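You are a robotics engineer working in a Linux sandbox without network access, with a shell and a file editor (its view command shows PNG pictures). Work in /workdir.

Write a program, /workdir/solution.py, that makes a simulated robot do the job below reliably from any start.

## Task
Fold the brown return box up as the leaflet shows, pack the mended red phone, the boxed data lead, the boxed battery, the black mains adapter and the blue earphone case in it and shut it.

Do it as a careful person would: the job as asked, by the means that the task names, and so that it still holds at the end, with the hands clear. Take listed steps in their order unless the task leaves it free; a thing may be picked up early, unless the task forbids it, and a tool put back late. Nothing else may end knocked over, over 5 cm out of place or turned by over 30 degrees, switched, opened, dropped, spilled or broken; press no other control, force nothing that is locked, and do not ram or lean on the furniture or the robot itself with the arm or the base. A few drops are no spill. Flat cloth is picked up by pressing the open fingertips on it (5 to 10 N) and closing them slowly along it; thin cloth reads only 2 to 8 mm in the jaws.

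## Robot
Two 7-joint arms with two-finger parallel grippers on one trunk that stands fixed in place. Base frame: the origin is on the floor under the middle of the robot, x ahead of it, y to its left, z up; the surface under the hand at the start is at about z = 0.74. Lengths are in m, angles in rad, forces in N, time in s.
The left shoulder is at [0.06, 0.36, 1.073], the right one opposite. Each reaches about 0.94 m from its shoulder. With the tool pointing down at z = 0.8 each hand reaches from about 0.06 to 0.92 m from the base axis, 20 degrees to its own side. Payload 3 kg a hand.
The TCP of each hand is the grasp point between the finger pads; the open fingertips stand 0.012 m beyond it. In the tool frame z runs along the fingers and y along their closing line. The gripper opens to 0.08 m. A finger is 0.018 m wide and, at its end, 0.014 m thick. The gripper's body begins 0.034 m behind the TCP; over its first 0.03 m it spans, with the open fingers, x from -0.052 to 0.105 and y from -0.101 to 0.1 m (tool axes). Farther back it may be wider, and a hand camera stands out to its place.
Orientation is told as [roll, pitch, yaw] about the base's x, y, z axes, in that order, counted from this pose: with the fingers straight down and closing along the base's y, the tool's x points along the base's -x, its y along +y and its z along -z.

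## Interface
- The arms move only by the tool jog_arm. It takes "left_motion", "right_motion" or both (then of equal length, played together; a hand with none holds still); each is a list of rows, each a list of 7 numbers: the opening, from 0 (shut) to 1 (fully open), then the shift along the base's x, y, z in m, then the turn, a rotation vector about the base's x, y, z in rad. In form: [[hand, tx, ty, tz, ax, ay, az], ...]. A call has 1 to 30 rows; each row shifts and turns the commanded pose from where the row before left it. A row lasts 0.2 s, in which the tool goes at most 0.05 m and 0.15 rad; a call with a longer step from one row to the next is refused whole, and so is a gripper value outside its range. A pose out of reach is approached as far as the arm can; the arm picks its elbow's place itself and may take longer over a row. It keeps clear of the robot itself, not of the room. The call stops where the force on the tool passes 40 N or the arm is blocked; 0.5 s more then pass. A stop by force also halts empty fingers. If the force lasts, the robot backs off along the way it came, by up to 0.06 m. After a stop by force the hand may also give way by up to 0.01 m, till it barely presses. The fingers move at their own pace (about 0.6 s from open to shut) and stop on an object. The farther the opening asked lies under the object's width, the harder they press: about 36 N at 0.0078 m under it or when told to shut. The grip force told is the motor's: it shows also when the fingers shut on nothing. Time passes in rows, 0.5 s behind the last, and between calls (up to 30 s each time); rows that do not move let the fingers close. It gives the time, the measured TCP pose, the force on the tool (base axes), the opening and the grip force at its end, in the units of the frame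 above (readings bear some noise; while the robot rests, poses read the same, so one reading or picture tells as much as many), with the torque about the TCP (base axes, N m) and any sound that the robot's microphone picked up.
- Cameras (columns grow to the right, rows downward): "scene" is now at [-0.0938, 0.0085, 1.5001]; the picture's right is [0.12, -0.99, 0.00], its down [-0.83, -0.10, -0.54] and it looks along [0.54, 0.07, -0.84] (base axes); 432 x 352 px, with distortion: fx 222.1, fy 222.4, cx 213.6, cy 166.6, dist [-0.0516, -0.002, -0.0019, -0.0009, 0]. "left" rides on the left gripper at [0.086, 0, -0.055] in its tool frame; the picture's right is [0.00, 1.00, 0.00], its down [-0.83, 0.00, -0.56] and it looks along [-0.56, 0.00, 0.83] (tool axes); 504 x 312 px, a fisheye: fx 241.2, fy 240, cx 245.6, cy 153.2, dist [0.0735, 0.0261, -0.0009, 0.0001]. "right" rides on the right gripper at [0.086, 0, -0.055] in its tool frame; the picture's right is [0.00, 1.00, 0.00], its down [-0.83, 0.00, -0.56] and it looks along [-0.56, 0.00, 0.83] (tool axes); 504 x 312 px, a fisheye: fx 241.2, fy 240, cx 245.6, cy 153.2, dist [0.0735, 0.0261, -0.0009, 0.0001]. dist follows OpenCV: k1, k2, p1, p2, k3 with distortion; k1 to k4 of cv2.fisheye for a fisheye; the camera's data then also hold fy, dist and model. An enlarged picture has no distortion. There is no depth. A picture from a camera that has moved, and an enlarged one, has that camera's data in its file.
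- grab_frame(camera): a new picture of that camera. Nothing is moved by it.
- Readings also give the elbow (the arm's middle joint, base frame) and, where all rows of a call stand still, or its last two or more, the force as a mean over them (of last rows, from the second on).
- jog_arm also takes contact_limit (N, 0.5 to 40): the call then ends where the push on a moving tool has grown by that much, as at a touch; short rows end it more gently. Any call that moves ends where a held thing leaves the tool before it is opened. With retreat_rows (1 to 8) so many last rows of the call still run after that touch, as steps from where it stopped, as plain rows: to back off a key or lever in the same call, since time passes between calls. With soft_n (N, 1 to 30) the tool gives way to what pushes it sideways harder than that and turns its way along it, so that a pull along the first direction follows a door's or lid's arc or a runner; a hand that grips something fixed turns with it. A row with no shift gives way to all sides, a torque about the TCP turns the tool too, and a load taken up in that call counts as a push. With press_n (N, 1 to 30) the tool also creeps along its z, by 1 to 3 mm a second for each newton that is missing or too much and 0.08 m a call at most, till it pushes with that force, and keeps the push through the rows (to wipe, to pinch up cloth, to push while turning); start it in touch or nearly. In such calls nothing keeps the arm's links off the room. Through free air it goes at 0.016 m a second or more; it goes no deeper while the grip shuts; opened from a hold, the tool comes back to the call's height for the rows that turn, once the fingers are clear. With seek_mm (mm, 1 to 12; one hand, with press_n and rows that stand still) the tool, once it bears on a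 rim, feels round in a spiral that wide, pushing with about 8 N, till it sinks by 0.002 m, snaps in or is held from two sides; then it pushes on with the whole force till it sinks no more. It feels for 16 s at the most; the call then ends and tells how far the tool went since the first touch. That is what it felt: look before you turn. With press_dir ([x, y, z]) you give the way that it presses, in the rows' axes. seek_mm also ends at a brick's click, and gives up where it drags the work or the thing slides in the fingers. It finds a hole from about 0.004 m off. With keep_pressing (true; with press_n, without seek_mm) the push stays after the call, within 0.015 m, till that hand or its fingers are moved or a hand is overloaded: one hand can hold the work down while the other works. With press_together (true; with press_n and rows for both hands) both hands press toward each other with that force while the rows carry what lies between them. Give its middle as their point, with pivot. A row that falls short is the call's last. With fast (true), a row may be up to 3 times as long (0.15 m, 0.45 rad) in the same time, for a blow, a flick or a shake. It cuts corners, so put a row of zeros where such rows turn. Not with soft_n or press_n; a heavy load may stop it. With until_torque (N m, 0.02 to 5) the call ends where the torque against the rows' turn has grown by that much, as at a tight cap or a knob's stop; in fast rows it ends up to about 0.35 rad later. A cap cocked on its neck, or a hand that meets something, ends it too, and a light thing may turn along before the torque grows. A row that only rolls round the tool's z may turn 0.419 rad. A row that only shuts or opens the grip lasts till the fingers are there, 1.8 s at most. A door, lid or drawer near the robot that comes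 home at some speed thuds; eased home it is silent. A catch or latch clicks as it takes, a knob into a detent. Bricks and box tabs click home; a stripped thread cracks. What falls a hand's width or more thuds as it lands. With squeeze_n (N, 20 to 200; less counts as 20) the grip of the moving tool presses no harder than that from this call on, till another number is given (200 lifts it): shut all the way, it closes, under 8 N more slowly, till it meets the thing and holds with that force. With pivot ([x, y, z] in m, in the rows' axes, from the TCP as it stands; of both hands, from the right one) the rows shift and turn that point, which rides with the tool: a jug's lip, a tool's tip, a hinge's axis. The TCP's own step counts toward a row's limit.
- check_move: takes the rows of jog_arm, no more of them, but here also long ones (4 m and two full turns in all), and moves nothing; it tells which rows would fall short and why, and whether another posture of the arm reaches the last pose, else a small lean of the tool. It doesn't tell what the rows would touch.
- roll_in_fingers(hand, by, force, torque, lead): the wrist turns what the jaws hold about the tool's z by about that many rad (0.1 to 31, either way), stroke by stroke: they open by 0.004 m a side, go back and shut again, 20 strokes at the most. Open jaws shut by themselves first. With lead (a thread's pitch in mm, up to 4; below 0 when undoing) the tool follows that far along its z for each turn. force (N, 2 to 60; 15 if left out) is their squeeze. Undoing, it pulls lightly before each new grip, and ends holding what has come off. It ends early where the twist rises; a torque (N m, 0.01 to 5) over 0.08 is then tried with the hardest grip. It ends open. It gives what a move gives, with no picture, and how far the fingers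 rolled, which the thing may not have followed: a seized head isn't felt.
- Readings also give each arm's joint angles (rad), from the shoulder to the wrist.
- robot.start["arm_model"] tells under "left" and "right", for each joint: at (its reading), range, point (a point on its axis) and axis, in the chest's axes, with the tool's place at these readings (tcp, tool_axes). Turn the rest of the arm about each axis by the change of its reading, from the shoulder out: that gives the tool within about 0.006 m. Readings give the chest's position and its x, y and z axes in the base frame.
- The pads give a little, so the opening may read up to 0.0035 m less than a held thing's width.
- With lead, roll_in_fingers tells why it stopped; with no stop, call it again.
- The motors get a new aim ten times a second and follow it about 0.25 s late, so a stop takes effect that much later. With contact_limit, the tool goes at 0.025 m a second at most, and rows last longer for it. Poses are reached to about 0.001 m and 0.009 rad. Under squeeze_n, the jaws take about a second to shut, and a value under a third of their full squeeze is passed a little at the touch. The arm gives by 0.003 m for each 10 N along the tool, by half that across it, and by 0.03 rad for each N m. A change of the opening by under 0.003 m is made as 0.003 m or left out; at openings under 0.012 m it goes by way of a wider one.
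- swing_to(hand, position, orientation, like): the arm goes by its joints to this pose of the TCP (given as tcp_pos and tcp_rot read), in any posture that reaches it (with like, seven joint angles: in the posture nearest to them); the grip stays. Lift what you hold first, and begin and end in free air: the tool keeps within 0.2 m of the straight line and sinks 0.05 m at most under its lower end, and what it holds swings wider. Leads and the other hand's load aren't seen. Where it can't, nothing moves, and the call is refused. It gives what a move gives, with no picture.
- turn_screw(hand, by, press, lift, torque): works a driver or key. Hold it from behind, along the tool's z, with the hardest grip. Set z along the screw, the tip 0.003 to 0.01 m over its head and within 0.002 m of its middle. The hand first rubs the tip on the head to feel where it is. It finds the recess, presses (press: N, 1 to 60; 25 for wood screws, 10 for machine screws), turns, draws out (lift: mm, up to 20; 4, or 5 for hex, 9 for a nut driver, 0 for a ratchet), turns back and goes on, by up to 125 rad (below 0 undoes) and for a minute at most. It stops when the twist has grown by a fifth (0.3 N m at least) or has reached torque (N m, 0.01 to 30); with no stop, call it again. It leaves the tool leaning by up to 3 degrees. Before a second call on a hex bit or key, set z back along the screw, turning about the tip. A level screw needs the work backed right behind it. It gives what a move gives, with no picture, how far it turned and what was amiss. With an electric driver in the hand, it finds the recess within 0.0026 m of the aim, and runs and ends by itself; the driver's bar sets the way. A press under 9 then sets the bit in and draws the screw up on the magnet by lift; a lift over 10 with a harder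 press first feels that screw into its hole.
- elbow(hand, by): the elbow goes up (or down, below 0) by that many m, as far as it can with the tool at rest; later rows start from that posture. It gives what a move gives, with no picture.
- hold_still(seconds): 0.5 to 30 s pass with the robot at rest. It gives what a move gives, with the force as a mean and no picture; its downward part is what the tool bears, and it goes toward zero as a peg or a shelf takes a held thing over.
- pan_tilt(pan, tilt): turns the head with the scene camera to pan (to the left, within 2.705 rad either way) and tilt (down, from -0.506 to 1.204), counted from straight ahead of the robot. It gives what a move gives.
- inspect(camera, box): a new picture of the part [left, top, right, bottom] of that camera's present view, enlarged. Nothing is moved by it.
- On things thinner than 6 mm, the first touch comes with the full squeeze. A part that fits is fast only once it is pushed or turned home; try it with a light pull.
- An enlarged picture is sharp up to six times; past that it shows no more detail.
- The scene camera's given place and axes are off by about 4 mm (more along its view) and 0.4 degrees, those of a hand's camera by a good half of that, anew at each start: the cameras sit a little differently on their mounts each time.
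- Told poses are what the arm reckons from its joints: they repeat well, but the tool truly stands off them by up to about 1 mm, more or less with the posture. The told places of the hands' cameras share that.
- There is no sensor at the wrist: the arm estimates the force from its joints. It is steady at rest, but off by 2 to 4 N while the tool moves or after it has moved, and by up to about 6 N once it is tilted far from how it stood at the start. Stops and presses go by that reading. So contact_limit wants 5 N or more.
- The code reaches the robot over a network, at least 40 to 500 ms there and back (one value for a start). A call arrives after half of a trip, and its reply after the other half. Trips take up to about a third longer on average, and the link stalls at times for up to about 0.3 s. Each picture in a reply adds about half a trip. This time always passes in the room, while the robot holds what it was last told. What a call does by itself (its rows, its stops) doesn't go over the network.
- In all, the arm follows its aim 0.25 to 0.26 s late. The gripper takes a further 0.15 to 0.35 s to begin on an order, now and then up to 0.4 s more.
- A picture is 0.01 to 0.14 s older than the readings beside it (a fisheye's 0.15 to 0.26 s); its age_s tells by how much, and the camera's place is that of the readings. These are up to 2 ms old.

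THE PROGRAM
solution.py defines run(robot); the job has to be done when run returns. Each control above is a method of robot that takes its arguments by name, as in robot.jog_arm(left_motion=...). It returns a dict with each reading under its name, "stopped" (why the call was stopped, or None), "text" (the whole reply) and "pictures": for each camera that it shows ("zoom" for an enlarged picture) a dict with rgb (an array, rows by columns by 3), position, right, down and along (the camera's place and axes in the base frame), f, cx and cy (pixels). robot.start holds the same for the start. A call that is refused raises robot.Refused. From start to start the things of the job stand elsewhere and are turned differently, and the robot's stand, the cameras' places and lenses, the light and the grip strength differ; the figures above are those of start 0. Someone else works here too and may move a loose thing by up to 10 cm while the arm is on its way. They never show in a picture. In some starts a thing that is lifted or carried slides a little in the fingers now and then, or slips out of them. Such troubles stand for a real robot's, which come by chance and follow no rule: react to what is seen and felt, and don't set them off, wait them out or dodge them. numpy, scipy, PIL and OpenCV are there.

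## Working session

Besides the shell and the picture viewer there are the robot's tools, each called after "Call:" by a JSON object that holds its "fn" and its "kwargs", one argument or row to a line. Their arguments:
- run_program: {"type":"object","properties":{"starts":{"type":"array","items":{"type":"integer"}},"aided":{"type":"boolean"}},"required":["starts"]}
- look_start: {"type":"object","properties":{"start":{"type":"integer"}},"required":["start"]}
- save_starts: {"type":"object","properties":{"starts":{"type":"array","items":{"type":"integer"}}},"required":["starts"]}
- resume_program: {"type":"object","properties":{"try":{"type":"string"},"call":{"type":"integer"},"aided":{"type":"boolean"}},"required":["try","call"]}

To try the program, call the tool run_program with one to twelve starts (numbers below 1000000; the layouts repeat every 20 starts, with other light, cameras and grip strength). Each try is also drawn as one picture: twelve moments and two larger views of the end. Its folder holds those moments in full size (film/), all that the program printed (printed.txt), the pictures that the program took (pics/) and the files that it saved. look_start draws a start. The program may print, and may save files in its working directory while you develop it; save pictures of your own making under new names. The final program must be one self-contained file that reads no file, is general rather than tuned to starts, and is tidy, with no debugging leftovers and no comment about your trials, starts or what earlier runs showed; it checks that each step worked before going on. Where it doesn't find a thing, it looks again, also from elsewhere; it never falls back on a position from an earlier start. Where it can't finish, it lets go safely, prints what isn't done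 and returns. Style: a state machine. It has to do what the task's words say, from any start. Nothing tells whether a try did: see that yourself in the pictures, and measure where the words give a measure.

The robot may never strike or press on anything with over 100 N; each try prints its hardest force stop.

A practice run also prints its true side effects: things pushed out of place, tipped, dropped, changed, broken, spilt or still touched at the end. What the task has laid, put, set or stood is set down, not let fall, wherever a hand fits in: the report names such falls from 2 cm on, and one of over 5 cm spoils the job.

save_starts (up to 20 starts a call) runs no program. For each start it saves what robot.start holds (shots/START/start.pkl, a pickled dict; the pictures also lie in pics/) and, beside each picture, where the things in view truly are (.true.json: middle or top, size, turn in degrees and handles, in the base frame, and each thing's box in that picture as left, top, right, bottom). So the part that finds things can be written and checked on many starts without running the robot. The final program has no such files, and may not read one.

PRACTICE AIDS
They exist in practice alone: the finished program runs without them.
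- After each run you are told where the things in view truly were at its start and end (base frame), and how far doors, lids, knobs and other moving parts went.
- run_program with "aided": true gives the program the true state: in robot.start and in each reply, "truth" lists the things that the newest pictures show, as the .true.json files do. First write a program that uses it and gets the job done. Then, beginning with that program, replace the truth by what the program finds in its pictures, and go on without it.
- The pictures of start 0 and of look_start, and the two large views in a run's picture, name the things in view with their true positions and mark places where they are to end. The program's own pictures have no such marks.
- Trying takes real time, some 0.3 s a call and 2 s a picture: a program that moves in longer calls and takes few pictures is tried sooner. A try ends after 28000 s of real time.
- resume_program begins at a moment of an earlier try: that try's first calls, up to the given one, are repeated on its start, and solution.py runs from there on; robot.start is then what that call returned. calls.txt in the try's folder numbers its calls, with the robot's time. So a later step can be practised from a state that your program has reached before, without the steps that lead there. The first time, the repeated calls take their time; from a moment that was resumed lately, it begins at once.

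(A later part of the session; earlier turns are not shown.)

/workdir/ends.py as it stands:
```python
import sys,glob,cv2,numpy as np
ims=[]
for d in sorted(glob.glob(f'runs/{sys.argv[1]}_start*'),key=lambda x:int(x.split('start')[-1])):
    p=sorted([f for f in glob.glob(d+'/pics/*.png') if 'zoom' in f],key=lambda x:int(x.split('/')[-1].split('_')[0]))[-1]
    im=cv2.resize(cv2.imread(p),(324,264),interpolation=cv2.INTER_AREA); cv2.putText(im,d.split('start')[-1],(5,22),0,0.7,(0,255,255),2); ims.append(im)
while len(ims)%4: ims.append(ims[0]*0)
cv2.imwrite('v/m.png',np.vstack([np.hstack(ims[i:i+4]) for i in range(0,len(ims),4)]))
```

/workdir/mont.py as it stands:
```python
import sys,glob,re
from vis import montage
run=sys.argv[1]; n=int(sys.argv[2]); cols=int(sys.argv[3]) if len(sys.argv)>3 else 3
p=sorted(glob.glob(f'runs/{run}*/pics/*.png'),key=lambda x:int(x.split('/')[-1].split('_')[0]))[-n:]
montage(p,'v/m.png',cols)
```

```bash
cd /workdir; cmp solution.py final_116.py && echo same; python3 ends.py 116; cp v/m.png v/ends116.png; for s in 61 63 69; do echo == $s; grep -n -i "stop\|block" runs/116_start$s/calls.txt | cut -c1-200 | head; done; ls runs/116_start69; cat runs/102_start21/printed.txt
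```

```text
same
== 61
== 63
== 69
calls.txt
film
film.png
pics
printed.txt
solution.py
pack the earphone case: stopped in row 1 (right hand): the force on the tool passed its limit at 40 N (the readings are from after the stop); the commanded pose is now the measured one
```

View /workdir/v/ends116.png

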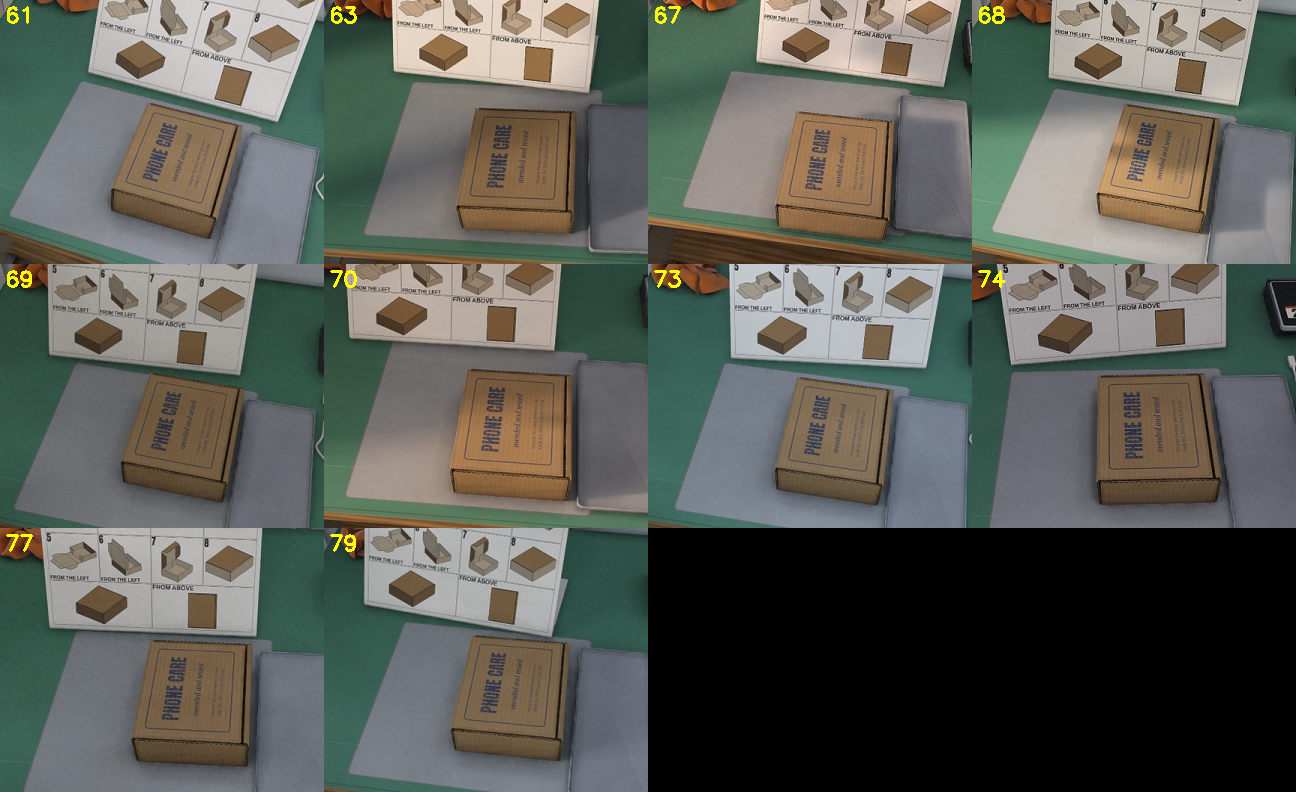

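```bash
cd /workdir; tail -48 runs/116_start69/calls.txt | tr '\n' ';'; echo; ls runs/116_start69/film; python3 - <<'E'
import cv2,numpy as np,glob
def pics(r): return sorted(glob.glob(f'runs/{r}/pics/*.png'),key=lambda x:int(x.split('/')[-1].split('_')[0]))
fs=pics('116_start69')[-6:]
ims=[]
for f in fs:
    i=cv2.resize(cv2.imread(f),(480,370)); cv2.putText(i,f.split('/')[-1],(5,20),0,0.7,(0,255,255),2); ims.append(i)
cv2.imwrite('v/m.png',np.vstack([np.hstack(ims[k:k+3]) for k in (0,3)]))
E
```

```text
597 1086.9 s grab_frame;598 1102.0 s jog_arm;599 1102.0 s inspect;600 1105.9 s jog_arm;601 1107.4 s jog_arm;602 1107.4 s inspect;603 1108.7 s jog_arm;604 1109.6 s jog_arm;605 1112.3 s swing_to;606 1113.1 s jog_arm;607 1114.2 s jog_arm;608 1120.8 s jog_arm;609 1122.2 s jog_arm;610 1123.0 s jog_arm;611 1124.5 s jog_arm;612 1125.3 s jog_arm;613 1126.8 s jog_arm;614 1130.0 s jog_arm;615 1134.5 s swing_to;616 1135.2 s jog_arm;617 1135.3 s inspect;618 1137.5 s jog_arm;619 1137.6 s inspect;620 1140.6 s jog_arm;621 1142.4 s jog_arm;622 1142.4 s inspect;623 1143.7 s jog_arm;624 1144.7 s jog_arm;625 1147.0 s swing_to;626 1147.8 s jog_arm;627 1149.1 s jog_arm;628 1155.7 s jog_arm;629 1156.6 s jog_arm;630 1158.4 s jog_arm;631 1160.3 s jog_arm;632 1161.3 s jog_arm;633 1165.0 s jog_arm;634 1168.2 s jog_arm;635 1171.0 s jog_arm;636 1173.5 s jog_arm;637 1176.7 s jog_arm;638 1177.8 s jog_arm;639 1181.5 s jog_arm;640 1186.1 s swing_to;641 1186.9 s jog_arm;642 1188.5 s swing_to;643 1189.2 s jog_arm;644 1189.3 s inspect;
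00_0s.png
01_22s.png
02_88s.png
03_135s.png
04_198s.png
05_286s.png
06_401s.png
07_495s.png
08_615s.png
09_760s.png
10_1048s.png
11_1189s.png
```

View /workdir/v/m.png

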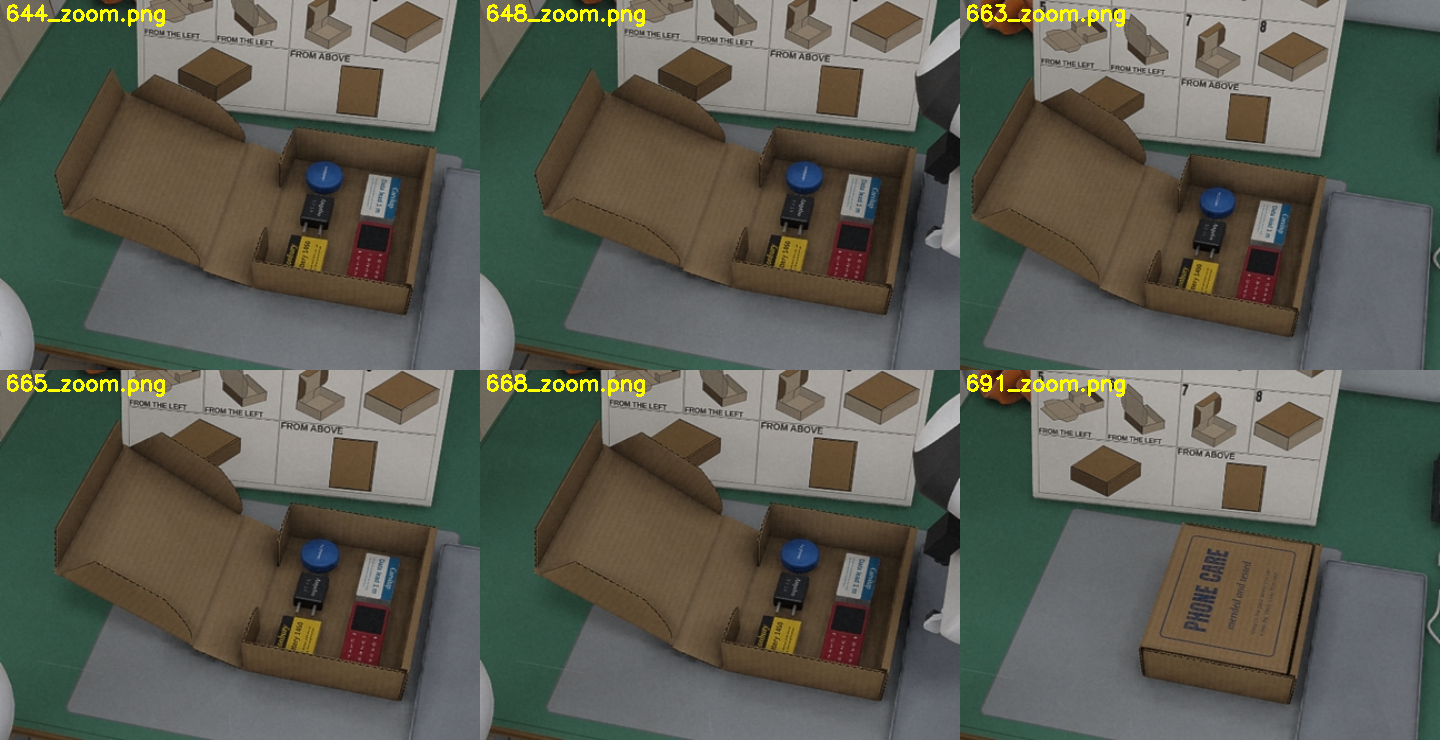

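```bash
cd /workdir; cat > solution.py <<'E'
def run(robot):
    s = robot.start
    print(s["stopped"], s["left_tcp_pos"], s["left_tcp_rot"], s["left_force"], s["left_joint angles"], s["left_elbow"])
    r = robot.grab_frame(camera="scene")
    print([(t["name"][17:], t["now"]) for t in r.get("truth", []) if "now" in t])
    robot.inspect(camera="scene", box=[40, 60, 290, 264])
    robot.grab_frame(camera="right")
    robot.grab_frame(camera="left")
E
```

```text
(no output)
```

Call:
{"fn": "resume_program", "kwargs": {
  "try": "116_start69",
  "call": 609,
  "aided": true
}}

```text
start 69: the program ran to its end; ended at 1123 s after 4 calls; force stops 0; side effects: return box front is still touched; return box lid is still touched; return box flap is still touched; picture: runs/117_start69/film.png
truly, at the start (base frame, m): brown return box middle [0.427, 0.218, 0.741], turned -9.0 degrees; mended red phone middle [0.326, -0.093, 0.752], turned -90.0 degrees; brown return box inside top [0.427, 0.22, 0.743], turned -9.0 degrees; boxed data lead middle [0.401, -0.075, 0.752], turned -90.0 degrees; boxed battery middle [0.475, -0.113, 0.752], turned -90.0 degrees; black mains adapter middle [0.546, -0.069, 0.754], turned -90.0 degrees; blue earphone case middle [0.596, -0.131, 0.753], turned -90.0 degrees; box leaflet middle [0.774, 0.215, 0.873], turned -86.0 degrees; brown return box right back ear middle [0.586, 0.311, 0.741], turned to 0.0 degrees (shut 90.0, open 0.0); brown return box right side middle [0.567, 0.195, 0.741], turned to 0.0 degrees (shut 90.0, open 0.0); white charging lead middle [0.567, -0.21, 0.742]; black charging lead middle [0.567, -0.334, 0.742]; brown return box right lid wing middle [0.596, 0.437, 0.741], turned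 to 0.0 degrees (shut 90.0, open 0.0); wide plug middle [0.667, -0.236, 0.744], turned -90.0 degrees; small flat plug middle [0.666, -0.184, 0.744], turned -90.0 degrees; brown return box back wall middle [0.447, 0.339, 0.741], turned to -0.0 degrees (shut 90.0, open 0.0)
truly, at the end (base frame, m): brown return box middle [0.487, 0.081, 0.741], turned -1.0 degrees; mended red phone middle [0.445, 0.045, 0.751], turned -1.0 degrees; brown return box inside top [0.487, 0.083, 0.743], turned -1.0 degrees; boxed data lead middle [0.54, 0.044, 0.752], turned 179.0 degrees; boxed battery middle [0.422, 0.121, 0.751], turned -1.0 degrees; black mains adapter middle [0.496, 0.12, 0.753], turned 179.0 degrees; blue earphone case middle [0.564, 0.121, 0.752], turned 179.0 degrees; brown return box front wall middle [0.485, -0.011, 0.772], turned to 89.6 degrees (shut 90.0, open 0.0); brown return box wall top middle [0.486, -0.007, 0.803], turned to 80.9 degrees (shut 90.0, open 0.0); brown return box inner wall middle [0.486, -0.004, 0.774], turned to 98.4 degrees (shut 90.0, open 0.0); grey goods tray middle [0.458, -0.093, 0.744], turned -90.0 degrees; brown return box back wall middle [0.489, 0.18, 0.771], turned to 76.1 degrees (shut 90.0, open 0.0); brown return box left back ear middle [0.407, 0.17, 0.773], turned to 91.1 degrees (shut 90.0, open 0.0); brown return box lid middle [0.489, 0.179, 0.887], turned to 19.2 degrees (shut 90.0, open 0.0); brown return box left side middle [0.375, 0.083, 0.772], turned to 88.9 degrees (shut 90.0, open 0.0); brown return box left lid wing middle [0.382, 0.157, 0.889], turned to 90.9 degrees (shut 90.0, open 0.0)
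truly, parts that move: brown return box right back ear turns from 90 (shut) to 0 (open) degrees: 0 at the start, -35.9 to 172 on the way, 83.6 at the end; brown return box right side turns from 90 (shut) to 0 (open) degrees: 0 at the start, 0 to 148.8 on the way, 89.6 at the end; brown return box right lid wing turns from 90 (shut) to 0 (open) degrees: 0 at the start, 0 to 168.3 on the way, 91 at the end; brown return box back wall turns from 90 (shut) to 0 (open) degrees: -0 at the start, -0.8 to 77 on the way, 76.1 at the end; brown return box lid flap turns from 90 (shut) to 0 (open) degrees: 0 at the start, 0 to 125.1 on the way, 65.8 at the end; brown return box left lid wing turns from 90 (shut) to 0 (open) degrees: 0 at the start, 0 to 167.8 on the way, 90.9 at the end; brown return box lid turns from 90 (shut) to 0 (open) degrees: 0 at the start, -0.2 to 35.3 on the way, 19.2 at the end; brown return box left back ear turns from 90 (shut) to 0 (open) degrees: 0 at the start, -27.9 to 172 on the way, 91.1 at the end
stopped in row 5 (left hand): the arm was blocked (forearm on something outside); the commanded pose is now the measured one [0.4547, 0.2808, 0.8165] [-0.052, -0.017, -0.002] [0.3, 0.8, 1.5] [-2.009, -0.267, 2.335, 2.672, 0.775, 0.34, -0.394] [0.1729, 0.2599, 1.363]
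[('front wall', 89.6), ('wall top', 80.9), ('inner wall', 98.4), ('left front ear', 89.6), ('right front ear', 89.6), ('back wall', 76.8), ('left back ear', 91.1), ('lid', 18.2)]
```

```bash
cd /workdir; cp final_116.py solution.py; python3 mont.py 117 4 2; ls runs | tail -2
```

```text
116_start79
117_start69
```

View /workdir/v/m.png

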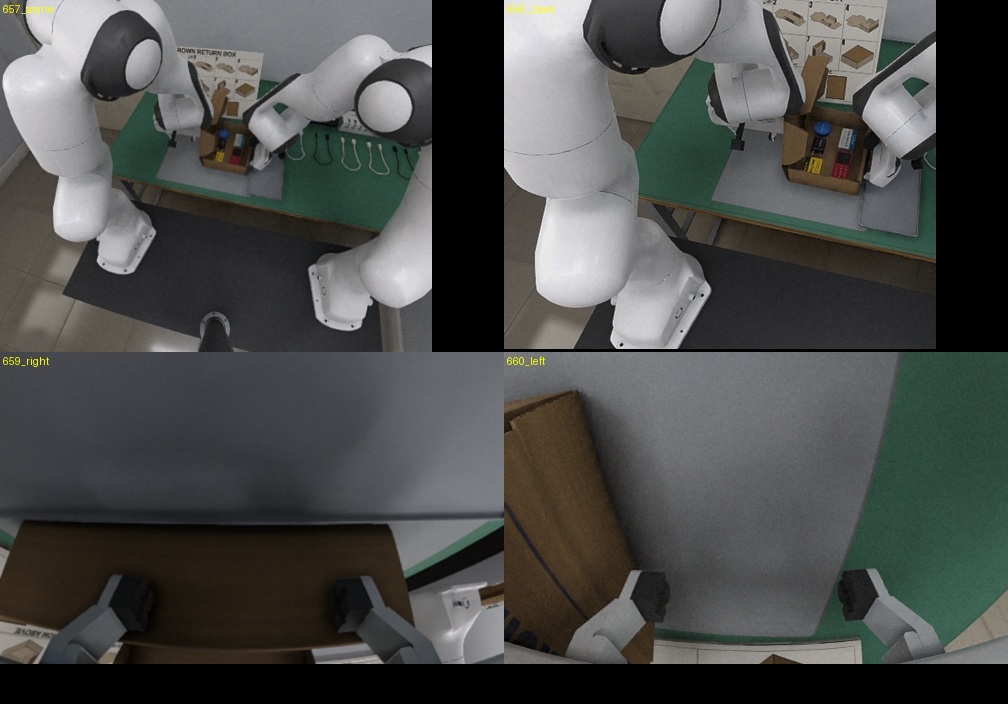

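```bash
cd /workdir; cmp solution.py runs/116_start69/solution.py && echo "identical to the tested file"; python3 -c "import solution; print(callable(solution.run), len(solution.STATES))"; grep -n "open(\|pickle\|truth\|print(" solution.py; wc -l solution.py
```

```text
identical to the tested file
True 19
653:    def footprint(self):
1376:        points = self.box.local(seen.footprint())[:, :2]
1397:        points = [other.footprint() for other in others if other and not seen.covers(other)]
1532:        print(f"The {name} fell into the box, and the hand has no room to take it up again.")
1553:        self.packed[name] = self.box.local(seen.footprint()) + seen.shape.height * UP
1649:            print(f"{name}: {setback}")
1654:        print("Not done:", ", ".join(name for name, *_ in STATES[state:]))
1654 solution.py
```

```bash
cd /workdir && cmp solution.py final_116.py && echo identical && python3 -c "import ast;ast.parse(open('solution.py').read());print('parses')" && wc -l solution.py
```

```text
identical
parses
1654 solution.py
```

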